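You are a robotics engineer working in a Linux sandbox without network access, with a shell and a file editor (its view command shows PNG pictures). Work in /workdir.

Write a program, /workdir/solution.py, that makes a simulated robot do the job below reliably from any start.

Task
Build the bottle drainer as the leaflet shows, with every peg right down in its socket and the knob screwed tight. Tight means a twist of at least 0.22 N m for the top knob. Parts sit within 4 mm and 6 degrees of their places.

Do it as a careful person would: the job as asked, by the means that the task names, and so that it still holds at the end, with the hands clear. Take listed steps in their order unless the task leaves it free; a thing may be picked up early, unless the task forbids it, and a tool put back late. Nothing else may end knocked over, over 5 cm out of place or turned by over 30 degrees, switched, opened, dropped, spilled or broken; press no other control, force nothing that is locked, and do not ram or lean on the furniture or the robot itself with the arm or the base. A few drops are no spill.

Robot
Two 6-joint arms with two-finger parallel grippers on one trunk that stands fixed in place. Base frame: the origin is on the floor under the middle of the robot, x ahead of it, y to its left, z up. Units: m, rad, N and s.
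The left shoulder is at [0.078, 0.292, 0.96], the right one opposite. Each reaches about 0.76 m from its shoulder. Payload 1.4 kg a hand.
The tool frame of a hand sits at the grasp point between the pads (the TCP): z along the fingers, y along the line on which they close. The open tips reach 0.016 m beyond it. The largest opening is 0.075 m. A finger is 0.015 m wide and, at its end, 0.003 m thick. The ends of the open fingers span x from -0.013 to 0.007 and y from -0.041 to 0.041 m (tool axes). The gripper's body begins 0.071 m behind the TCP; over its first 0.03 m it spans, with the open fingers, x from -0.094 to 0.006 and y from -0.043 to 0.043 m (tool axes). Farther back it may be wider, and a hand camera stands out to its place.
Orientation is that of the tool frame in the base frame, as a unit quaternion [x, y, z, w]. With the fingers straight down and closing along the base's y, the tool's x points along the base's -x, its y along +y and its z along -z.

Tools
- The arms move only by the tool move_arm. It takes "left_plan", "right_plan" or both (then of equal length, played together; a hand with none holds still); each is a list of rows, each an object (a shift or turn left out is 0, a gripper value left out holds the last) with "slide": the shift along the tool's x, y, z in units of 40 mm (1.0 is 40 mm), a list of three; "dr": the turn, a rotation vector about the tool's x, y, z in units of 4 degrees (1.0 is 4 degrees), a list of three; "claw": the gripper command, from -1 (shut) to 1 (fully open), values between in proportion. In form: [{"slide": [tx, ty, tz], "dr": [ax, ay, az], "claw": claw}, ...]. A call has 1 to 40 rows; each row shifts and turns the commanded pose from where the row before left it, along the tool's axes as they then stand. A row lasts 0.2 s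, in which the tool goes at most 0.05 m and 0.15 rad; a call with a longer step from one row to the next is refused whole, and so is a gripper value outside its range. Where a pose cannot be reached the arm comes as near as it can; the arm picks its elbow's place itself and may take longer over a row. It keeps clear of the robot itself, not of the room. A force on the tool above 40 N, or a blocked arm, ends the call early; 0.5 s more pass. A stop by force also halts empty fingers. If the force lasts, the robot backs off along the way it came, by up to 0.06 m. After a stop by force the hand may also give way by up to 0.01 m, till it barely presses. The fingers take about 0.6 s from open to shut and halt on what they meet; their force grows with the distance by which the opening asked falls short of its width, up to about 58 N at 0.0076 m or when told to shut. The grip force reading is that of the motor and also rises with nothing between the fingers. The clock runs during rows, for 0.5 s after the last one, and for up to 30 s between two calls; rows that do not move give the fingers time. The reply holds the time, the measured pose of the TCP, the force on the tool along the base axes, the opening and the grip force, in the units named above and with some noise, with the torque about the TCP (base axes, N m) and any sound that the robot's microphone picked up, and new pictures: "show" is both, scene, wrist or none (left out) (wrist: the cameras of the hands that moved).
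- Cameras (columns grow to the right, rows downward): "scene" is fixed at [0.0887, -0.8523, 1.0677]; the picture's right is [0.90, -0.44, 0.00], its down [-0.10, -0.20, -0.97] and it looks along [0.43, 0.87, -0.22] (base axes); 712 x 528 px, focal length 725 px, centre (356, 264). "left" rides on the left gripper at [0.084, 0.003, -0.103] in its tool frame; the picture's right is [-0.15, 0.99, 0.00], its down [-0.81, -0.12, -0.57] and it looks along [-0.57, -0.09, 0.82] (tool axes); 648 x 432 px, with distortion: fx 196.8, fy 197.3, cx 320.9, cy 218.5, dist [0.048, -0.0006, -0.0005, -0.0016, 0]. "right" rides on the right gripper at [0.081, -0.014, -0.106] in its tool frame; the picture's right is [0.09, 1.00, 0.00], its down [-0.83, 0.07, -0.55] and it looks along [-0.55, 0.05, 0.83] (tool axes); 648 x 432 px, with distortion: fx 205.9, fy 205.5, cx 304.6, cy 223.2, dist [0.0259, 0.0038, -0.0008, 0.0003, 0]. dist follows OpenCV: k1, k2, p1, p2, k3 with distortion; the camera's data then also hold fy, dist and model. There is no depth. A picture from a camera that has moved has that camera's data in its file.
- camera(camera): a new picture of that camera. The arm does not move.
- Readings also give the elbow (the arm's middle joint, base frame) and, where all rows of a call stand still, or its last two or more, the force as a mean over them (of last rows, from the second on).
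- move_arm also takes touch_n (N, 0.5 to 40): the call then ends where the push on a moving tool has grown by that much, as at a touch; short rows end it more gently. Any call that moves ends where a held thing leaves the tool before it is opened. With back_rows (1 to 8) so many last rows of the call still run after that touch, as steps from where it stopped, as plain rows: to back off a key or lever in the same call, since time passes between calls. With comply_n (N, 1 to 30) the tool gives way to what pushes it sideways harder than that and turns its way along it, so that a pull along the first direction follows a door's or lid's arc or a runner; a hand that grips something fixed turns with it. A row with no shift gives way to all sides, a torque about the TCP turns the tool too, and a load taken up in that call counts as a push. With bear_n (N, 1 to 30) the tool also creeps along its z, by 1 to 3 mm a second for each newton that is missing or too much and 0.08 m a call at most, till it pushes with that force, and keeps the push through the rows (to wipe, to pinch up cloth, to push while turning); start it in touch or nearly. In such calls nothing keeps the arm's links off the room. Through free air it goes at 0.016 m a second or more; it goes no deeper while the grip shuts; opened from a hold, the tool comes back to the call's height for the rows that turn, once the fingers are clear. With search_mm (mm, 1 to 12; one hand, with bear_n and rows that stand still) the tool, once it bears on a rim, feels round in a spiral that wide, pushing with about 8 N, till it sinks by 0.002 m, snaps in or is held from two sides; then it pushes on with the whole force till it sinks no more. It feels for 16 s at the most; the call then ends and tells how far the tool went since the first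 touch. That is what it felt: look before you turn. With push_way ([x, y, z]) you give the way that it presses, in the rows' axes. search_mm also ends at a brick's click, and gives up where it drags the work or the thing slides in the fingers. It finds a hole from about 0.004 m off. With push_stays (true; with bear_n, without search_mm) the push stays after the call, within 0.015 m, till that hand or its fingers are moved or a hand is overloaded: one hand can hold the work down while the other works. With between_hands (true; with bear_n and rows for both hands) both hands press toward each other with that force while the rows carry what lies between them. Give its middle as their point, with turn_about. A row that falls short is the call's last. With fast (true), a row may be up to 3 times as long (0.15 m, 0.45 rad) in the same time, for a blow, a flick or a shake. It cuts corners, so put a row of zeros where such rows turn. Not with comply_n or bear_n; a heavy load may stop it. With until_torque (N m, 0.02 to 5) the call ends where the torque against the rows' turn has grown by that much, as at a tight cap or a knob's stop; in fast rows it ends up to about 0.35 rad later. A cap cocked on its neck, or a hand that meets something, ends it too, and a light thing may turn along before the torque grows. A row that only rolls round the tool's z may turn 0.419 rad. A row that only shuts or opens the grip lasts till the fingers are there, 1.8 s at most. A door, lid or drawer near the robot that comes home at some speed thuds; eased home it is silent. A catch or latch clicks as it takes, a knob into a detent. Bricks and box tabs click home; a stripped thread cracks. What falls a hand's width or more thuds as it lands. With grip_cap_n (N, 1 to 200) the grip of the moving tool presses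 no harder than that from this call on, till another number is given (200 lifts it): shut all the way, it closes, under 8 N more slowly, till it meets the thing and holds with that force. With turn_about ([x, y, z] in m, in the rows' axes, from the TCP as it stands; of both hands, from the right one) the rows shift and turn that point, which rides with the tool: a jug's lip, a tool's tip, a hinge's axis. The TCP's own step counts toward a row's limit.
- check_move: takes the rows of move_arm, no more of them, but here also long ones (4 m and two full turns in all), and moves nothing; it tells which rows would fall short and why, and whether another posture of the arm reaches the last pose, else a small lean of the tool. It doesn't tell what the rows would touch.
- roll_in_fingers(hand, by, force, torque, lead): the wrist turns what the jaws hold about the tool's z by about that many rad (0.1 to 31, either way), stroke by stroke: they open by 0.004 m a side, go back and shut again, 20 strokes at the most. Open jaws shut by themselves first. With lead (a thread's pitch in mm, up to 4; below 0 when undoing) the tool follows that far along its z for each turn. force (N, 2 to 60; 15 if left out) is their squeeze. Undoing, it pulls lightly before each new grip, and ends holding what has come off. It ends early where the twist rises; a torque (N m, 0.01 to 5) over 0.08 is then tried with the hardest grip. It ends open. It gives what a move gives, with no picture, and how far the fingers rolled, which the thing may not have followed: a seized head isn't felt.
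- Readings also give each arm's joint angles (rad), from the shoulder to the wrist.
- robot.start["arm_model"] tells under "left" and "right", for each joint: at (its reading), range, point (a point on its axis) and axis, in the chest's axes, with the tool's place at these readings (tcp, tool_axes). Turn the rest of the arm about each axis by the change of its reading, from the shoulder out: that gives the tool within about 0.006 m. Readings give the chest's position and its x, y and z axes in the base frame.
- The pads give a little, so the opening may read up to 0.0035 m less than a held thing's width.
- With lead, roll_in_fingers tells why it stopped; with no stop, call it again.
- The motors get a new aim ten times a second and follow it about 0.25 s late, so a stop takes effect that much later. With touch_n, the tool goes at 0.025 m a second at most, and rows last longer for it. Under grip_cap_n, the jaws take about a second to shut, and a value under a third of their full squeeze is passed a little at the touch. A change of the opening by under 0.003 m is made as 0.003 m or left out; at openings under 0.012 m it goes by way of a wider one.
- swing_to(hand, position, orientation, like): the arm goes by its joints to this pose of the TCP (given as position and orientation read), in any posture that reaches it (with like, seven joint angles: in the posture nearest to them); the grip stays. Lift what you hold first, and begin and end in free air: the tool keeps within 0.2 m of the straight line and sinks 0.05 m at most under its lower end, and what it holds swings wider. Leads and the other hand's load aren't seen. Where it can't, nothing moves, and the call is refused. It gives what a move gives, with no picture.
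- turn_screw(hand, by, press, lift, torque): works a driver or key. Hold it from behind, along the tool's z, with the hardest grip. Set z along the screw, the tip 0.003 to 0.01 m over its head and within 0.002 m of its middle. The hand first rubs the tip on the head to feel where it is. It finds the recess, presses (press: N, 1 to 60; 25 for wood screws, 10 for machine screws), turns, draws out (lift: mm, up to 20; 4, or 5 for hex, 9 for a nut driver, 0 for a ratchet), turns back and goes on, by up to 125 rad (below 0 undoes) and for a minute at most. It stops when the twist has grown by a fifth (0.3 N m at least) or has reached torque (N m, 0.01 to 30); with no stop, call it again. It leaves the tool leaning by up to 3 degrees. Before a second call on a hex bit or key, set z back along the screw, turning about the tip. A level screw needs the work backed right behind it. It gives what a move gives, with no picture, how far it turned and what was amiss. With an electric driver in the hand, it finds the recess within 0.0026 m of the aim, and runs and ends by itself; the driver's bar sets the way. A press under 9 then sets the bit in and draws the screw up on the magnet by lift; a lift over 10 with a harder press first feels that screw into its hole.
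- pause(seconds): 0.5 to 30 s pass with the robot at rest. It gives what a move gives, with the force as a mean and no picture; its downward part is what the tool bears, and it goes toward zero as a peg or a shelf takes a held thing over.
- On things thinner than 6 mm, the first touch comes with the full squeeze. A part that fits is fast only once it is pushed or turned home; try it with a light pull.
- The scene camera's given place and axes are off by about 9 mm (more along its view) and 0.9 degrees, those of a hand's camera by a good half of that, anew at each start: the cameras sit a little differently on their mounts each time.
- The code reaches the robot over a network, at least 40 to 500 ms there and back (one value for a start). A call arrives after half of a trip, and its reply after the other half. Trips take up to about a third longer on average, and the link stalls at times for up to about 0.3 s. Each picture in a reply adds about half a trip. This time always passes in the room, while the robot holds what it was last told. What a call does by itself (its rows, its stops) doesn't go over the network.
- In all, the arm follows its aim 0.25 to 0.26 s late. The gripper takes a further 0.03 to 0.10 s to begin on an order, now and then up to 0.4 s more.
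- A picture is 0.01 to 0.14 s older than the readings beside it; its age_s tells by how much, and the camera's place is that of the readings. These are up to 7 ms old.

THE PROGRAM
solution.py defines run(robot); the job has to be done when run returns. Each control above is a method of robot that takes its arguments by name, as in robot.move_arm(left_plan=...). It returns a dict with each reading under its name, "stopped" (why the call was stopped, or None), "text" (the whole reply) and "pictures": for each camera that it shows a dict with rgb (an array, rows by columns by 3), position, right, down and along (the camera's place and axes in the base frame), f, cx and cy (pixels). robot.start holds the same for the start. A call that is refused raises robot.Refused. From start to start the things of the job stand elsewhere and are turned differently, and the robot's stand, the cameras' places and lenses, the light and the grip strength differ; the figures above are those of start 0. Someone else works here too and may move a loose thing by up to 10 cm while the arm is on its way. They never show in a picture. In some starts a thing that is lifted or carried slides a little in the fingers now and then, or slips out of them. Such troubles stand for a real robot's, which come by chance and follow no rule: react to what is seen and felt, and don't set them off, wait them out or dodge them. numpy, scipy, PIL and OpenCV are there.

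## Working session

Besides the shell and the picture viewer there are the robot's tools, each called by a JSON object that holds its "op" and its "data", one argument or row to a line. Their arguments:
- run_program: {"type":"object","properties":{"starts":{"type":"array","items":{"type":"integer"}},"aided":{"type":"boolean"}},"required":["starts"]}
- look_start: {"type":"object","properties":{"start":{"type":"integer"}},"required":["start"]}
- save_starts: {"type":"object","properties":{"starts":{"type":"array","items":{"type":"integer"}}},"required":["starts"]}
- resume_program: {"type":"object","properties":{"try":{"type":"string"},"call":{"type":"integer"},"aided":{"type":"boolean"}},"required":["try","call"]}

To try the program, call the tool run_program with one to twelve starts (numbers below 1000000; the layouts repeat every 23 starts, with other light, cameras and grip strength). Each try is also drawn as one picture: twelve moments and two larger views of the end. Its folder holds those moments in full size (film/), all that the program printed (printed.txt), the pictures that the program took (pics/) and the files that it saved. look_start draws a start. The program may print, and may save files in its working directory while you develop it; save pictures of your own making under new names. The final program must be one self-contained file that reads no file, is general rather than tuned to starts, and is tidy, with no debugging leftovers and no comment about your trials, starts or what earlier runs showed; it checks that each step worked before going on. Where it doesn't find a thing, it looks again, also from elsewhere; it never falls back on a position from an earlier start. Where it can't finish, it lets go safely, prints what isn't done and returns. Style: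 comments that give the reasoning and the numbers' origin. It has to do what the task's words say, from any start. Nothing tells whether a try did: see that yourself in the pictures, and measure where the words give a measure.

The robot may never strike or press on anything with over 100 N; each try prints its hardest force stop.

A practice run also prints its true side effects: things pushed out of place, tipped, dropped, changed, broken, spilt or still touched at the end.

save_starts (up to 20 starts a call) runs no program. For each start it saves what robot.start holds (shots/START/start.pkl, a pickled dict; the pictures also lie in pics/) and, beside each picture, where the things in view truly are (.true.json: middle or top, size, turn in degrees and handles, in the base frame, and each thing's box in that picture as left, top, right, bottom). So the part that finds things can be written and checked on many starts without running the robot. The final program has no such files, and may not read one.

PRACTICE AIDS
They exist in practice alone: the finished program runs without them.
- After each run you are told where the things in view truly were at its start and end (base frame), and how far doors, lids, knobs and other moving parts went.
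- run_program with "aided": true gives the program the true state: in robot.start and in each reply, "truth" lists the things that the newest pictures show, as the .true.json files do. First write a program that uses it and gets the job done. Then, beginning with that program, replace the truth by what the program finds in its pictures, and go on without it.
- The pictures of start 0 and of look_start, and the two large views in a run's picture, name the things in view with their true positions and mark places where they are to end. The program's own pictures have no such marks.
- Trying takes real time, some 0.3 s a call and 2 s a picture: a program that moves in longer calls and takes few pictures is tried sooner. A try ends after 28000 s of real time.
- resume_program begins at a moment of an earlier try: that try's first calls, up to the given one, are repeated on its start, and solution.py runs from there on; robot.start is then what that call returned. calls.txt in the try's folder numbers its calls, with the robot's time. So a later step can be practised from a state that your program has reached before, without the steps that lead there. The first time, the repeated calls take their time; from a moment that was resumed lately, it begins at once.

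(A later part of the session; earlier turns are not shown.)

{"op": "run_program", "data": {
  "starts": [104,47,121,122,123,124,125,126,127,128,129,130],
  "aided": true
}}

```text
start 104: the program ran to its end; ended at 1816 s after 782 calls; force stops 0; side effects: none; picture: runs/039_start104/film.png
truly, at the start (base frame, m): drip dish middle [0.584, -0.067, 0.836], turned -83.0 degrees; green hub middle [0.64, 0.221, 0.758], turned 178.0 degrees; red hub middle [0.71, -0.33, 0.758], turned 96.0 degrees; drainer peg middle [0.437, 0.236, 0.795], turned -169.0 degrees; drainer peg middle [0.489, 0.241, 0.795], turned 149.0 degrees; drainer peg middle [0.441, 0.19, 0.795], turned 142.0 degrees; drainer peg middle [0.493, 0.194, 0.795], turned -53.0 degrees; drainer peg middle [0.445, 0.143, 0.795], turned 79.0 degrees; drainer peg middle [0.498, 0.147, 0.795], turned 10.0 degrees; drainer peg middle [0.476, -0.282, 0.795], turned 145.0 degrees; drainer peg middle [0.527, -0.294, 0.795], turned 31.0 degrees; drainer peg middle [0.465, -0.328, 0.795], turned -72.0 degrees; drainer peg middle [0.516, -0.34, 0.795], turned 35.0 degrees; drainer peg middle [0.454, -0.373, 0.795], turned 96.0 degrees; drainer peg middle [0.505, -0.386, 0.795], turned -46.0 degrees; wooden spacer middle [0.616, -0.392, 0.758], turned 164.0 degrees
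truly, at the end (base frame, m): drip dish middle [0.507, -0.024, 0.836], turned -54.0 degrees; green hub middle [0.507, -0.024, 0.79], turned -176.0 degrees; red hub middle [0.508, -0.023, 0.905], turned -113.0 degrees; drainer peg middle [0.446, -0.028, 0.821], turned -169.0 degrees; drainer peg middle [0.516, -0.086, 0.936], turned -28.0 degrees; drainer peg middle [0.473, 0.027, 0.821], turned 175.0 degrees; drainer peg middle [0.45, 0.001, 0.936], turned -85.0 degrees; drainer peg middle [0.48, -0.079, 0.821], turned 64.0 degrees; drainer peg middle [0.458, -0.061, 0.936], turned -47.0 degrees; drainer peg middle [0.556, 0.014, 0.937], turned 17.0 degrees; drainer peg middle [0.564, -0.047, 0.936], turned -100.0 degrees; drainer peg middle [0.534, 0.031, 0.821], turned 84.0 degrees; drainer peg middle [0.5, 0.038, 0.937], turned -130.0 degrees; drainer peg middle [0.569, -0.02, 0.821], turned -153.0 degrees; wooden spacer middle [0.507, -0.024, 0.847], turned -46.0 degrees; top knob middle [0.507, -0.024, 0.952], turned 61.0 degrees
Trying to fit the knob: the fingers did not get hold of the knob.
The drainer is built.

start 47: the program ran to its end; ended at 1686 s after 697 calls; force stops 0; side effects: none; picture: runs/039_start47/film.png
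truly, at the start (base frame, m): drip dish middle [0.518, -0.08, 0.823], turned -175.0 degrees; green hub middle [0.738, -0.171, 0.747], turned 77.0 degrees; red hub middle [0.708, 0.171, 0.747], turned 151.0 degrees; drainer peg middle [0.5, 0.217, 0.783], turned 154.0 degrees; drainer peg middle [0.551, 0.21, 0.783], turned -76.0 degrees; drainer peg middle [0.493, 0.172, 0.783], turned 173.0 degrees; drainer peg middle [0.544, 0.164, 0.783], turned 94.0 degrees; drainer peg middle [0.486, 0.126, 0.783], turned -8.0 degrees; drainer peg middle [0.537, 0.118, 0.783], turned 92.0 degrees; drainer peg middle [0.505, -0.33, 0.783], turned 147.0 degrees; drainer peg middle [0.491, -0.374, 0.783], turned 162.0 degrees; drainer peg middle [0.54, -0.39, 0.783], turned -81.0 degrees; drainer peg middle [0.477, -0.419, 0.783], turned 17.0 degrees; drainer peg middle [0.526, -0.434, 0.783], turned -61.0 degrees; wooden spacer middle [0.695, 0.285, 0.747], turned -108.0 degrees; top knob middle [0.6, -0.415, 0.736], turned -110.0 degrees
truly, at the end (base frame, m): drip dish middle [0.508, -0.049, 0.823], turned 82.0 degrees; green hub middle [0.509, -0.049, 0.778], turned -39.0 degrees; red hub middle [0.509, -0.049, 0.891], turned -159.0 degrees; drainer peg middle [0.556, -0.086, 0.809], turned 61.0 degrees; drainer peg middle [0.531, -0.107, 0.921], turned 97.0 degrees; drainer peg middle [0.57, -0.059, 0.921], turned -41.0 degrees; drainer peg middle [0.448, -0.04, 0.921], turned 78.0 degrees; drainer peg middle [0.452, -0.07, 0.809], turned -138.0 degrees; drainer peg middle [0.47, -0.098, 0.921], turned 83.0 degrees; drainer peg middle [0.488, 0.007, 0.922], turned -6.0 degrees; drainer peg middle [0.565, -0.026, 0.809], turned 175.0 degrees; drainer peg middle [0.547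, -0.002, 0.922], turned 1.0 degrees; drainer peg middle [0.462, -0.011, 0.809], turned -157.0 degrees; drainer peg middle [0.5, -0.108, 0.809], turned 20.0 degrees; drainer peg middle [0.518, 0.011, 0.809], turned -132.0 degrees; wooden spacer middle [0.509, -0.049, 0.834], turned -146.0 degrees
Trying to fit the knob: the knob has not caught the thread.
The drainer is built.

start 121: the program ran to its end; ended at 1442 s after 721 calls; force stops 0; side effects: none; picture: runs/039_start121/film.png
truly, at the start (base frame, m): drip dish middle [0.501, -0.002, 0.827], turned -105.0 degrees; green hub middle [0.644, 0.201, 0.753], turned 130.0 degrees; red hub middle [0.729, -0.056, 0.753], turned -105.0 degrees; drainer peg middle [0.485, 0.291, 0.788], turned -56.0 degrees; drainer peg middle [0.534, 0.282, 0.788], turned 149.0 degrees; drainer peg middle [0.477, 0.246, 0.788], turned -60.0 degrees; drainer peg middle [0.526, 0.237, 0.788], turned -161.0 degrees; drainer peg middle [0.469, 0.202, 0.788], turned 90.0 degrees; drainer peg middle [0.518, 0.193, 0.788], turned 33.0 degrees; drainer peg middle [0.393, -0.199, 0.788], turned -133.0 degrees; drainer peg middle [0.443, -0.202, 0.788], turned -86.0 degrees; drainer peg middle [0.391, -0.244, 0.788], turned -96.0 degrees; drainer peg middle [0.441, -0.247, 0.788], turned -107.0 degrees; drainer peg middle [0.388, -0.289, 0.788], turned -7.0 degrees; drainer peg middle [0.438, -0.292, 0.788], turned 137.0 degrees; wooden spacer middle [0.398, 0.219, 0.753], turned 15.0 degrees
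truly, at the end (base frame, m): drip dish middle [0.495, -0.004, 0.827], turned 52.0 degrees; green hub middle [0.495, -0.004, 0.783], turned -131.0 degrees; red hub middle [0.495, -0.004, 0.893], turned 112.0 degrees; drainer peg middle [0.457, -0.049, 0.813], turned 101.0 degrees; drainer peg middle [0.542, -0.041, 0.922], turned 37.0 degrees; drainer peg middle [0.504, 0.055, 0.922], turned -180.0 degrees; drainer peg middle [0.551, 0.018, 0.922], turned 84.0 degrees; drainer peg middle [0.515, -0.06, 0.813], turned -153.0 degrees; drainer peg middle [0.553, -0.015, 0.813], turned 132.0 degrees; drainer peg middle [0.449, 0.032, 0.923], turned -177.0 degrees; drainer peg middle [0.487, -0.063, 0.923], turned -71.0 degrees; drainer peg middle [0.437, 0.006, 0.813], turned 131.0 degrees; drainer peg middle [0.44, -0.026, 0.923], turned 152.0 degrees; drainer peg middle [0.476, 0.051, 0.813], turned 172.0 degrees; drainer peg middle [0.534, 0.04, 0.813], turned -59.0 degrees; wooden spacer middle [0.495, -0.005, 0.838], turned -135.0 degrees
The drainer is built.

start 122: the program ran to its end; ended at 1861 s after 816 calls; force stops 0; side effects: none; picture: runs/039_start122/film.png
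truly, at the start (base frame, m): drip dish middle [0.7, -0.118, 0.818], turned 80.0 degrees; green hub middle [0.694, 0.306, 0.741], turned 167.0 degrees; red hub middle [0.498, -0.428, 0.741], turned 151.0 degrees; drainer peg middle [0.551, 0.234, 0.777], turned -106.0 degrees; drainer peg middle [0.603, 0.232, 0.777], turned 52.0 degrees; drainer peg middle [0.549, 0.188, 0.777], turned -101.0 degrees; drainer peg middle [0.601, 0.186, 0.777], turned -156.0 degrees; drainer peg middle [0.548, 0.142, 0.777], turned 148.0 degrees; drainer peg middle [0.599, 0.14, 0.777], turned -108.0 degrees; drainer peg middle [0.44, -0.202, 0.777], turned -120.0 degrees; drainer peg middle [0.488, -0.183, 0.777], turned 126.0 degrees; drainer peg middle [0.458, -0.246, 0.777], turned -109.0 degrees; drainer peg middle [0.506, -0.226, 0.777], turned -104.0 degrees; drainer peg middle [0.475, -0.289, 0.777], turned -58.0 degrees; drainer peg middle [0.523, -0.27, 0.777], turned 42.0 degrees; wooden spacer middle [0.472, 0.056, 0.741], turned -64.0 degrees
truly, at the end (base frame, m): drip dish middle [0.546, -0.013, 0.818], turned 75.0 degrees; green hub middle [0.546, -0.013, 0.772], turned -167.0 degrees; red hub middle [0.546, -0.013, 0.886], turned -105.0 degrees; drainer peg middle [0.505, 0.031, 0.803], turned -122.0 degrees; drainer peg middle [0.562, -0.073, 0.916], turned -122.0 degrees; drainer peg middle [0.487, -0.026, 0.803], turned -127.0 degrees; drainer peg middle [0.486, 0.003, 0.916], turned 179.0 degrees; drainer peg middle [0.564, 0.045, 0.803], turned 150.0 degrees; drainer peg middle [0.502, -0.057, 0.916], turned -96.0 degrees; drainer peg middle [0.604, -0.029, 0.917], turned 93.0 degrees; drainer peg middle [0.528, -0.071, 0.803], turned 122.0 degrees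; drainer peg middle [0.53, 0.045, 0.917], turned 74.0 degrees; drainer peg middle [0.587, -0.057, 0.803], turned -72.0 degrees; drainer peg middle [0.588, 0.029, 0.917], turned -174.0 degrees; drainer peg middle [0.605, 0.0, 0.803], turned 120.0 degrees; wooden spacer middle [0.545, -0.013, 0.829], turned 50.0 degrees
Trying to fit the knob: the knob has not caught the thread.
The drainer is built.

start 123: the program ran to its end; ended at 1451 s after 697 calls; force stops 0; side effects: none; picture: runs/039_start123/film.png
truly, at the start (base frame, m): drip dish middle [0.498, -0.079, 0.819], turned 175.0 degrees; green hub middle [0.709, -0.099, 0.74], turned -176.0 degrees; red hub middle [0.715, 0.231, 0.74], turned -47.0 degrees; drainer peg middle [0.485, 0.218, 0.778], turned -60.0 degrees; drainer peg middle [0.536, 0.232, 0.778], turned 7.0 degrees; drainer peg middle [0.498, 0.172, 0.778], turned 140.0 degrees; drainer peg middle [0.549, 0.186, 0.778], turned -133.0 degrees; drainer peg middle [0.51, 0.126, 0.778], turned 114.0 degrees; drainer peg middle [0.561, 0.14, 0.778], turned -148.0 degrees; drainer peg middle [0.443, -0.362, 0.778], turned -44.0 degrees; drainer peg middle [0.489, -0.335, 0.778], turned -135.0 degrees; drainer peg middle [0.468, -0.403, 0.778], turned 32.0 degrees; drainer peg middle [0.513, -0.376, 0.778], turned 11.0 degrees; drainer peg middle [0.492, -0.445, 0.778], turned -171.0 degrees; drainer peg middle [0.538, -0.417, 0.778], turned -166.0 degrees; wooden spacer middle [0.703, -0.498, 0.74], turned 90.0 degrees
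truly, at the end (base frame, m): drip dish middle [0.494, -0.041, 0.819], turned -87.0 degrees; green hub middle [0.494, -0.042, 0.772], turned -88.0 degrees; red hub middle [0.494, -0.041, 0.889], turned 93.0 degrees; drainer peg middle [0.439, -0.012, 0.804], turned 61.0 degrees; drainer peg middle [0.464, -0.097, 0.92], turned -173.0 degrees; drainer peg middle [0.557, -0.038, 0.92], turned -78.0 degrees; drainer peg middle [0.459, 0.012, 0.92], turned 100.0 degrees; drainer peg middle [0.528, -0.094, 0.92], turned -53.0 degrees; drainer peg middle [0.43, -0.044, 0.92], turned 169.0 degrees; drainer peg middle [0.546, -0.008, 0.804], turned 96.0 degrees; drainer peg middle [0.522, 0.014, 0.921], turned 76.0 degrees; drainer peg middle [0.441, -0.075, 0.804], turned 176.0 degrees; drainer peg middle [0.491, 0.02, 0.804], turned -111.0 degrees; drainer peg middle [0.549, -0.071, 0.804], turned -4.0 degrees; drainer peg middle [0.497, -0.104, 0.804], turned 27.0 degrees; wooden spacer middle [0.494, -0.041, 0.831], turned -58.0 degrees
Trying to fit the knob: the knob has not caught the thread.
The drainer is built.

start 124: the program ran to its end; ended at 1549 s after 697 calls; force stops 0; side effects: none; picture: runs/039_start124/film.png
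truly, at the start (base frame, m): drip dish middle [0.525, -0.076, 0.826], turned 67.0 degrees; green hub middle [0.65, 0.177, 0.756], turned -29.0 degrees; red hub middle [0.644, -0.296, 0.756], turned -112.0 degrees; drainer peg middle [0.504, 0.236, 0.789], turned 115.0 degrees; drainer peg middle [0.544, 0.212, 0.789], turned -21.0 degrees; drainer peg middle [0.482, 0.199, 0.789], turned 166.0 degrees; drainer peg middle [0.523, 0.175, 0.789], turned -3.0 degrees; drainer peg middle [0.461, 0.163, 0.789], turned -104.0 degrees; drainer peg middle [0.501, 0.139, 0.789], turned -3.0 degrees; drainer peg middle [0.405, -0.245, 0.789], turned 162.0 degrees; drainer peg middle [0.452, -0.238, 0.789], turned -76.0 degrees; drainer peg middle [0.411, -0.287, 0.789], turned 161.0 degrees; drainer peg middle [0.458, -0.28, 0.789], turned 107.0 degrees; drainer peg middle [0.417, -0.329, 0.789], turned -110.0 degrees; drainer peg middle [0.464, -0.322, 0.789], turned 164.0 degrees; wooden spacer middle [0.542, -0.246, 0.756], turned 128.0 degrees
truly, at the end (base frame, m): drip dish middle [0.511, -0.058, 0.826], turned 95.0 degrees; green hub middle [0.511, -0.058, 0.784], turned 33.0 degrees; red hub middle [0.511, -0.058, 0.888], turned 34.0 degrees; drainer peg middle [0.464, -0.088, 0.812], turned 46.0 degrees; drainer peg middle [0.568, -0.054, 0.915], turned -107.0 degrees; drainer peg middle [0.535, -0.007, 0.915], turned 69.0 degrees; drainer peg middle [0.479, -0.011, 0.915], turned -136.0 degrees; drainer peg middle [0.508, -0.003, 0.812], turned -136.0 degrees; drainer peg middle [0.462, -0.033, 0.812], turned 22.0 degrees; drainer peg middle [0.513, -0.113, 0.812], turned -164.0 degrees; drainer peg middle [0.456, -0.062, 0.916], turned -168.0 degrees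; drainer peg middle [0.56, -0.083, 0.812], turned -152.0 degrees; drainer peg middle [0.542, -0.103, 0.916], turned 117.0 degrees; drainer peg middle [0.557, -0.028, 0.812], turned -17.0 degrees; drainer peg middle [0.488, -0.108, 0.916], turned -108.0 degrees; wooden spacer middle [0.511, -0.058, 0.836], turned -77.0 degrees
The drainer is built.

start 125: the program ran to its end; ended at 753 s after 324 calls; force stops 0; side effects: none; picture: runs/039_start125/film.png
truly, at the start (base frame, m): drip dish middle [0.463, -0.101, 0.826], turned 106.0 degrees; green hub middle [0.66, 0.106, 0.748], turned 45.0 degrees; red hub middle [0.73, -0.125, 0.748], turned 87.0 degrees; drainer peg middle [0.516, 0.182, 0.785], turned -96.0 degrees; drainer peg middle [0.563, 0.158, 0.785], turned 30.0 degrees; drainer peg middle [0.494, 0.139, 0.785], turned 12.0 degrees; drainer peg middle [0.541, 0.115, 0.785], turned -84.0 degrees; drainer peg middle [0.473, 0.097, 0.785], turned -92.0 degrees; drainer peg middle [0.52, 0.073, 0.785], turned -110.0 degrees; drainer peg middle [0.455, -0.333, 0.785], turned -141.0 degrees; drainer peg middle [0.508, -0.333, 0.785], turned -73.0 degrees; drainer peg middle [0.455, -0.38, 0.785], turned 136.0 degrees; drainer peg middle [0.508, -0.38, 0.785], turned 19.0 degrees; drainer peg middle [0.454, -0.428, 0.785], turned 141.0 degrees; drainer peg middle [0.507, -0.428, 0.785], turned -129.0 degrees; wooden spacer middle [0.587, 0.218, 0.748], turned 131.0 degrees
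truly, at the end (base frame, m): drip dish middle [0.46, -0.08, 0.826], turned 47.0 degrees; green hub middle [0.46, -0.079, 0.78], turned -13.0 degrees; red hub middle [0.46, -0.08, 0.896], turned 107.0 degrees; drainer peg middle [0.399, -0.065, 0.812], turned 157.0 degrees; drainer peg middle [0.561, 0.158, 0.785], turned 29.0 degrees; drainer peg middle [0.502, -0.034, 0.812], turned -60.0 degrees; drainer peg middle [0.539, 0.116, 0.785], turned -84.0 degrees; drainer peg middle [0.442, -0.02, 0.812], turned 162.0 degrees; drainer peg middle [0.52, -0.094, 0.812], turned 175.0 degrees; drainer peg middle [0.454, -0.333, 0.785], turned -141.0 degrees; drainer peg middle [0.417, -0.125, 0.812], turned -117.0 degrees; drainer peg middle [0.454, -0.38, 0.785], turned 136.0 degrees; drainer peg middle [0.477, -0.139, 0.812], turned 34.0 degrees; drainer peg middle [0.454, -0.428, 0.785], turned 141.0 degrees; drainer peg middle [0.507, -0.428, 0.785], turned -129.0 degrees; wooden spacer middle [0.459, -0.079, 0.838], turned 131.0 degrees
Trying to fit the knob: the knob is not where it was.
Trying to fit the knob: the knob is not where it was.
Trying to fit the knob: the knob is not where it was.
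Trying to fit the knob: no hand can bring the knob to its seat.
Trying to fit the knob: no hand can bring the knob to its seat.
Trying to fit the knob: no hand can bring the knob to its seat.
Trying to fit the knob: no hand can bring the knob to its seat.
Trying to fit the knob: no hand can bring the knob to its seat.
Trying to fit the knob: no hand can bring the knob to its seat.
Trying to fit the knob: no hand can bring the knob to its seat.
Trying to fit the knob: no hand can bring the knob to its seat.
Trying to fit the knob: no hand can bring the knob to its seat.
Not done: fit the knob; screw the knob tight; fit peg 1 in the red hub; fit peg 2 in the red hub; fit peg 3 in the red hub; fit peg 4 in the red hub; fit peg 5 in the red hub; fit peg 6 in the red hub; look over the red hub; get every peg of the red hub right down

start 126: the program ran to its end; ended at 1279 s after 654 calls; force stops 0; side effects: none; picture: runs/039_start126/film.png
truly, at the start (base frame, m): drip dish middle [0.475, -0.047, 0.83], turned -98.0 degrees; green hub middle [0.558, 0.22, 0.756], turned -166.0 degrees; red hub middle [0.543, -0.272, 0.756], turned 81.0 degrees; drainer peg middle [0.302, 0.275, 0.791], turned -32.0 degrees; drainer peg middle [0.35, 0.291, 0.791], turned 17.0 degrees; drainer peg middle [0.317, 0.233, 0.791], turned -78.0 degrees; drainer peg middle [0.364, 0.249, 0.791], turned -168.0 degrees; drainer peg middle [0.331, 0.19, 0.791], turned 179.0 degrees; drainer peg middle [0.379, 0.206, 0.791], turned 104.0 degrees; drainer peg middle [0.36, -0.24, 0.791], turned 10.0 degrees; drainer peg middle [0.409, -0.227, 0.791], turned -48.0 degrees; drainer peg middle [0.372, -0.284, 0.791], turned 56.0 degrees; drainer peg middle [0.42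, -0.271, 0.791], turned 160.0 degrees; drainer peg middle [0.384, -0.327, 0.791], turned -40.0 degrees; drainer peg middle [0.432, -0.314, 0.791], turned -39.0 degrees; wooden spacer middle [0.67, -0.298, 0.756], turned 100.0 degrees
truly, at the end (base frame, m): drip dish middle [0.473, -0.044, 0.83], turned 23.0 degrees; green hub middle [0.473, -0.043, 0.786], turned -98.0 degrees; red hub middle [0.472, -0.044, 0.896], turned -97.0 degrees; drainer peg middle [0.436, -0.091, 0.925], turned -69.0 degrees; drainer peg middle [0.495, -0.099, 0.925], turned -36.0 degrees; drainer peg middle [0.481, 0.015, 0.816], turned -13.0 degrees; drainer peg middle [0.531, -0.051, 0.925], turned 103.0 degrees; drainer peg middle [0.465, -0.101, 0.816], turned -37.0 degrees; drainer peg middle [0.419, -0.065, 0.816], turned -97.0 degrees; drainer peg middle [0.427, -0.007, 0.816], turned -144.0 degrees; drainer peg middle [0.414, -0.036, 0.926], turned -154.0 degrees; drainer peg middle [0.45, 0.01, 0.926], turned -38.0 degrees; drainer peg middle [0.508, 0.003, 0.926], turned 139.0 degrees; drainer peg middle [0.519, -0.079, 0.816], turned -177.0 degrees; drainer peg middle [0.527, -0.021, 0.816], turned 129.0 degrees; wooden spacer middle [0.472, -0.044, 0.841], turned -44.0 degrees
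The drainer is built.

start 127: the program ran to its end; ended at 1535 s after 744 calls; force stops 0; side effects: none; picture: runs/039_start127/film.png
truly, at the start (base frame, m): drip dish middle [0.584, -0.067, 0.836], turned -83.0 degrees; green hub middle [0.64, 0.221, 0.758], turned 178.0 degrees; red hub middle [0.71, -0.33, 0.758], turned 96.0 degrees; drainer peg middle [0.437, 0.236, 0.795], turned -169.0 degrees; drainer peg middle [0.489, 0.241, 0.795], turned 149.0 degrees; drainer peg middle [0.441, 0.189, 0.795], turned 142.0 degrees; drainer peg middle [0.494, 0.194, 0.795], turned -53.0 degrees; drainer peg middle [0.445, 0.142, 0.795], turned 79.0 degrees; drainer peg middle [0.498, 0.147, 0.795], turned 10.0 degrees; drainer peg middle [0.476, -0.282, 0.795], turned 145.0 degrees; drainer peg middle [0.527, -0.294, 0.795], turned 31.0 degrees; drainer peg middle [0.465, -0.328, 0.795], turned -72.0 degrees; drainer peg middle [0.516, -0.34, 0.795], turned 35.0 degrees; drainer peg middle [0.454, -0.373, 0.795], turned 96.0 degrees; drainer peg middle [0.505, -0.386, 0.795], turned -46.0 degrees; wooden spacer middle [0.616, -0.392, 0.758], turned 164.0 degrees
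truly, at the end (base frame, m): drip dish middle [0.514, 0.005, 0.836], turned 20.0 degrees; green hub middle [0.514, 0.004, 0.79], turned -101.0 degrees; red hub middle [0.515, 0.005, 0.905], turned 22.0 degrees; drainer peg middle [0.577, -0.004, 0.936], turned 96.0 degrees; drainer peg middle [0.503, -0.056, 0.821], turned -142.0 degrees; drainer peg middle [0.538, -0.053, 0.936], turned 117.0 degrees; drainer peg middle [0.456, -0.015, 0.821], turned 56.0 degrees; drainer peg middle [0.553, 0.055, 0.936], turned 29.0 degrees; drainer peg middle [0.561, -0.036, 0.821], turned 54.0 degrees; drainer peg middle [0.492, 0.062, 0.936], turned 103.0 degrees; drainer peg middle [0.477, -0.043, 0.937], turned 51.0 degrees; drainer peg middle [0.468, 0.045, 0.821], turned -169.0 degrees; drainer peg middle [0.454, 0.014, 0.937], turned -44.0 degrees; drainer peg middle [0.527, 0.065, 0.821], turned -61.0 degrees; drainer peg middle [0.573, 0.024, 0.821], turned 62.0 degrees; wooden spacer middle [0.514, 0.005, 0.847], turned 62.0 degrees
The drainer is built.

start 128: the program ran to its end; ended at 1823 s after 752 calls; force stops 0; side effects: none; picture: runs/039_start128/film.png
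truly, at the start (base frame, m): drip dish middle [0.602, -0.205, 0.818], turned -175.0 degrees; green hub middle [0.675, -0.404, 0.742], turned -21.0 degrees; red hub middle [0.295, -0.08, 0.742], turned -44.0 degrees; drainer peg middle [0.401, 0.221, 0.778], turned -180.0 degrees; drainer peg middle [0.451, 0.21, 0.778], turned 150.0 degrees; drainer peg middle [0.391, 0.175, 0.778], turned 107.0 degrees; drainer peg middle [0.442, 0.164, 0.778], turned 4.0 degrees; drainer peg middle [0.381, 0.13, 0.778], turned 69.0 degrees; drainer peg middle [0.432, 0.119, 0.778], turned -66.0 degrees; drainer peg middle [0.284, -0.23, 0.778], turned 94.0 degrees; drainer peg middle [0.334, -0.219, 0.778], turned -90.0 degrees; drainer peg middle [0.294, -0.276, 0.778], turned 28.0 degrees; drainer peg middle [0.344, -0.265, 0.778], turned 112.0 degrees; drainer peg middle [0.304, -0.321, 0.778], turned 38.0 degrees; drainer peg middle [0.354, -0.31, 0.778], turned -63.0 degrees; wooden spacer middle [0.442, 0.024, 0.742], turned -27.0 degrees
truly, at the end (base frame, m): drip dish middle [0.59, -0.182, 0.818], turned 171.0 degrees; green hub middle [0.59, -0.182, 0.773], turned -9.0 degrees; red hub middle [0.591, -0.182, 0.887], turned 50.0 degrees; drainer peg middle [0.639, -0.222, 0.917], turned -26.0 degrees; drainer peg middle [0.533, -0.203, 0.917], turned 16.0 degrees; drainer peg middle [0.65, -0.192, 0.804], turned 119.0 degrees; drainer peg middle [0.601, -0.121, 0.917], turned 112.0 degrees; drainer peg middle [0.552, -0.229, 0.804], turned -21.0 degrees; drainer peg middle [0.569, -0.125, 0.804], turned -114.0 degrees; drainer peg middle [0.58, -0.242, 0.918], turned 22.0 degrees; drainer peg middle [0.53, -0.172, 0.804], turned -109.0 degrees; drainer peg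 middle [0.544, -0.143, 0.918], turned -3.0 degrees; drainer peg middle [0.612, -0.239, 0.804], turned 170.0 degrees; drainer peg middle [0.648, -0.161, 0.918], turned -73.0 degrees; drainer peg middle [0.629, -0.135, 0.804], turned 84.0 degrees; wooden spacer middle [0.59, -0.181, 0.83], turned 50.0 degrees
The drainer is built.

start 129: the program ran to its end; ended at 1345 s after 664 calls; force stops 0; side effects: none; picture: runs/039_start129/film.png
truly, at the start (base frame, m): drip dish middle [0.481, 0.071, 0.819], turned -48.0 degrees; green hub middle [0.629, -0.188, 0.75], turned 65.0 degrees; red hub middle [0.613, 0.404, 0.75], turned 172.0 degrees; drainer peg middle [0.424, 0.374, 0.782], turned 65.0 degrees; drainer peg middle [0.47, 0.379, 0.782], turned -105.0 degrees; drainer peg middle [0.428, 0.332, 0.782], turned 49.0 degrees; drainer peg middle [0.475, 0.337, 0.782], turned 161.0 degrees; drainer peg middle [0.432, 0.29, 0.782], turned 74.0 degrees; drainer peg middle [0.479, 0.295, 0.782], turned -178.0 degrees; drainer peg middle [0.456, -0.149, 0.782], turned 61.0 degrees; drainer peg middle [0.503, -0.151, 0.782], turned 72.0 degrees; drainer peg middle [0.454, -0.191, 0.782], turned -138.0 degrees; drainer peg middle [0.501, -0.193, 0.782], turned 165.0 degrees; drainer peg middle [0.453, -0.233, 0.782], turned -141.0 degrees; drainer peg middle [0.499, -0.235, 0.782], turned 7.0 degrees; wooden spacer middle [0.673, -0.3, 0.75], turned -44.0 degrees
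truly, at the end (base frame, m): drip dish middle [0.48, 0.075, 0.819], turned -103.0 degrees; green hub middle [0.48, 0.075, 0.778], turned 15.0 degrees; red hub middle [0.481, 0.074, 0.88], turned -162.0 degrees; drainer peg middle [0.494, 0.128, 0.806], turned -15.0 degrees; drainer peg middle [0.533, 0.089, 0.806], turned -173.0 degrees; drainer peg middle [0.518, 0.117, 0.908], turned -57.0 degrees; drainer peg middle [0.444, 0.033, 0.908], turned 118.0 degrees; drainer peg middle [0.463, 0.128, 0.908], turned -58.0 degrees; drainer peg middle [0.535, 0.063, 0.908], turned 75.0 degrees; drainer peg middle [0.441, 0.113, 0.806], turned -22.0 degrees; drainer peg middle [0.427, 0.061, 0.806], turned -38.0 degrees; drainer peg middle [0.519, 0.036, 0.806], turned -81.0 degrees; drainer peg middle [0.427, 0.085, 0.908], turned 42.0 degrees; drainer peg middle [0.466, 0.022, 0.806], turned 148.0 degrees; drainer peg middle [0.498, 0.022, 0.908], turned 13.0 degrees; wooden spacer middle [0.481, 0.074, 0.829], turned 103.0 degrees
The drainer is built.

start 130: the program ran to its end; ended at 1488 s after 765 calls; force stops 0; side effects: none; picture: runs/039_start130/film.png
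truly, at the start (base frame, m): drip dish middle [0.595, -0.077, 0.828], turned -104.0 degrees; green hub middle [0.639, 0.211, 0.756], turned 86.0 degrees; red hub middle [0.5, -0.515, 0.756], turned -70.0 degrees; drainer peg middle [0.393, 0.215, 0.79], turned 91.0 degrees; drainer peg middle [0.442, 0.212, 0.79], turned 69.0 degrees; drainer peg middle [0.391, 0.171, 0.79], turned -126.0 degrees; drainer peg middle [0.439, 0.169, 0.79], turned 30.0 degrees; drainer peg middle [0.389, 0.128, 0.79], turned 131.0 degrees; drainer peg middle [0.437, 0.125, 0.79], turned 149.0 degrees; drainer peg middle [0.462, -0.275, 0.79], turned 166.0 degrees; drainer peg middle [0.509, -0.265, 0.79], turned -20.0 degrees; drainer peg middle [0.47, -0.317, 0.79], turned 104.0 degrees; drainer peg middle [0.517, -0.308, 0.79], turned -76.0 degrees; drainer peg middle [0.478, -0.36, 0.79], turned 46.0 degrees; drainer peg middle [0.526, -0.351, 0.79], turned -33.0 degrees; wooden spacer middle [0.626, -0.322, 0.756], turned 75.0 degrees
truly, at the end (base frame, m): drip dish middle [0.52, -0.013, 0.828], turned -81.0 degrees; green hub middle [0.52, -0.013, 0.785], turned 96.0 degrees; red hub middle [0.52, -0.013, 0.892], turned 98.0 degrees; drainer peg middle [0.514, 0.044, 0.814], turned 151.0 degrees; drainer peg middle [0.468, 0.01, 0.814], turned 77.0 degrees; drainer peg middle [0.566, 0.021, 0.814], turned -67.0 degrees; drainer peg middle [0.556, -0.058, 0.92], turned -156.0 degrees; drainer peg middle [0.474, -0.046, 0.814], turned -179.0 degrees; drainer peg middle [0.526, -0.069, 0.814], turned 117.0 degrees; drainer peg middle [0.576, -0.005, 0.921], turned 11.0 degrees; drainer peg middle [0.572, -0.036, 0.814], turned 76.0 degrees; drainer peg middle [0.485,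 0.032, 0.921], turned -34.0 degrees; drainer peg middle [0.499, -0.066, 0.921], turned -45.0 degrees; drainer peg middle [0.541, 0.04, 0.921], turned -43.0 degrees; drainer peg middle [0.464, -0.021, 0.921], turned -105.0 degrees; wooden spacer middle [0.521, -0.013, 0.839], turned 148.0 degrees
The drainer is built.
```

```bash
cd /workdir; cp dev/final_v2.py solution.py; grep -nE "TROUBLE|^done|found knob|way knob" runs/039_start125/dbg.txt | cut -c1-150 | tail -50; grep -vE "cand |LAG" runs/039_start125/dbg.txt | sed -n '/^done fit the red hub/,$p' | cut -c1-220 | head -60
```

```text
1:done raise the hands 7.0
80:   found knob [ 0.728 -0.318] 0.7
193:   found knob [ 0.771 -0.328] 0.7
279:   found knob [ 0.736 -0.315] 0.66
366:   found knob [ 0.768 -0.321] 0.66
452:   found knob [ 0.748 -0.323] 0.76
593:   found knob [ 0.772 -0.324] 0.76
738:   found knob [ 0.783 -0.669] 0.63
753:   found knob [ 0.76  -0.325] 0.66
853:   found knob [ 0.763 -0.327] 0.7
855:done look over the table 58.5
859:done find the post 93.0
918:done fit the green hub 174.4
919:   way knob 7.9 7.9
966:done fit peg 1 in the green hub 228.1
967:   way knob 7.8 7.8
1015:done fit peg 2 in the green hub 286.2
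1016:   way knob 7.9 7.9
1065:done fit peg 3 in the green hub 351.1
1066:   way knob 8.2 8.2
1115:done fit peg 4 in the green hub 416.1
1116:   way knob 8.1 8.1
1163:done fit peg 5 in the green hub 476.5
1164:   way knob 8.5 8.5
1234:done fit peg 6 in the green hub 588.0
1249:done look over the green hub 593.4
1250:done get every peg of the green hub right down 593.4
1253:done set the green hub straight 593.4
1296:done fit the spacer 654.9
1337:done fit the red hub 712.7
1345:TROUBLE fit the knob the knob is not where it was P 64 c 315 confirm<grasp<take<fetch<fill<<lambda><persist
1355:TROUBLE fit the knob the knob is not where it was P 66 c 319 confirm<grasp<take<fetch<fill<<lambda><persist
1364:   found knob [ 0.768 -0.347] 0.63
1366:TROUBLE fit the knob the knob is not where it was P 68 c 323 confirm<grasp<take<fetch<fill<<lambda><persist
1369:TROUBLE fit the knob no hand can bring the knob to its seat P 68 c 323 fetch<fill<<lambda><persist
1372:TROUBLE fit the knob no hand can bring the knob to its seat P 68 c 323 fetch<fill<<lambda><persist
1375:TROUBLE fit the knob no hand can bring the knob to its seat P 68 c 323 fetch<fill<<lambda><persist
1378:TROUBLE fit the knob no hand can bring the knob to its seat P 68 c 323 fetch<fill<<lambda><persist
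1381:TROUBLE fit the knob no hand can bring the knob to its seat P 68 c 323 fetch<fill<<lambda><persist
1384:TROUBLE fit the knob no hand can bring the knob to its seat P 68 c 323 fetch<fill<<lambda><persist
1387:TROUBLE fit the knob no hand can bring the knob to its seat P 68 c 323 fetch<fill<<lambda><persist
1390:TROUBLE fit the knob no hand can bring the knob to its seat P 68 c 323 fetch<fill<<lambda><persist
1393:TROUBLE fit the knob no hand can bring the knob to its seat P 68 c 323 fetch<fill<<lambda><persist
1394:done put down what is held 742.2
1396:done clear the hands away 752.7
done fit the red hub 712.7
   costs [np.float64(8.9)] ('right', 55)
   better place [0. 0. 0. 0. 0.]
   second try 19 False [0. 0.] [3. 0.]
P64 c315 t722 right confirm<grasp<take [ 0. -0. -0.] kno! 0.04/98 z 0.7208 s 1.059
TROUBLE fit the knob the knob is not where it was P 64 c 315 confirm<grasp<take<fetch<fill<<lambda><persist
P65 c317 t726 right look_at<seek<fetch [-0.1 -0.6 -0. ] dis 0.83/75 kno 0.62/77 peg 0.88/29 z 0.7208 s 1.059
   costs [np.float64(8.9)] ('right', 55)
   better place [0. 0. 0. 0. 0.]
   second try 19 False [0. 0.] [3. 0.]
P66 c319 t731 right confirm<grasp<take [0. 0. 0.] kno! 0.05/101 z 0.7208 s 1.059
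TROUBLE fit the knob the knob is not where it was P 66 c 319 confirm<grasp<take<fetch<fill<<lambda><persist
P67 c321 t736 right look_at<seek<fetch [-0.1 -0.  -0. ] dis 0.80/12 kno 0.68/56 z 0.7208 s 1.059
   costs [np.float64(8.9)] ('right', 55)
   better place [0. 0. 0. 0. 0.]
   second try 19 False [0. 0.] [3. 0.]
   found knob [ 0.768 -0.347] 0.63
P68 c323 t742 right confirm<grasp<take [-0.4  0.  -0.1] kno 0.63/103 z 0.7210 s 1.059
TROUBLE fit the knob the knob is not where it was P 68 c 323 confirm<grasp<take<fetch<fill<<lambda><persist
   costs [inf] None
   better place [0. 0. 0. 0. 0.]
TROUBLE fit the knob no hand can bring the knob to its seat P 68 c 323 fetch<fill<<lambda><persist
   costs [inf] None
   better place [0. 0. 0. 0. 0.]
TROUBLE fit the knob no hand can bring the knob to its seat P 68 c 323 fetch<fill<<lambda><persist
   costs [inf] None
   better place [0. 0. 0. 0. 0.]
TROUBLE fit the knob no hand can bring the knob to its seat P 68 c 323 fetch<fill<<lambda><persist
   costs [inf] None
   better place [0. 0. 0. 0. 0.]
TROUBLE fit the knob no hand can bring the knob to its seat P 68 c 323 fetch<fill<<lambda><persist
   costs [inf] None
   better place [0. 0. 0. 0. 0.]
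TROUBLE fit the knob no hand can bring the knob to its seat P 68 c 323 fetch<fill<<lambda><persist
   costs [inf] None
   better place [0. 0. 0. 0. 0.]
TROUBLE fit the knob no hand can bring the knob to its seat P 68 c 323 fetch<fill<<lambda><persist
   costs [inf] None
   better place [0. 0. 0. 0. 0.]
TROUBLE fit the knob no hand can bring the knob to its seat P 68 c 323 fetch<fill<<lambda><persist
   costs [inf] None
   better place [0. 0. 0. 0. 0.]
TROUBLE fit the knob no hand can bring the knob to its seat P 68 c 323 fetch<fill<<lambda><persist
   costs [inf] None
   better place [0. 0. 0. 0. 0.]
TROUBLE fit the knob no hand can bring the knob to its seat P 68 c 323 fetch<fill<<lambda><persist
done put down what is held 742.2
done clear the hands away 752.7
```

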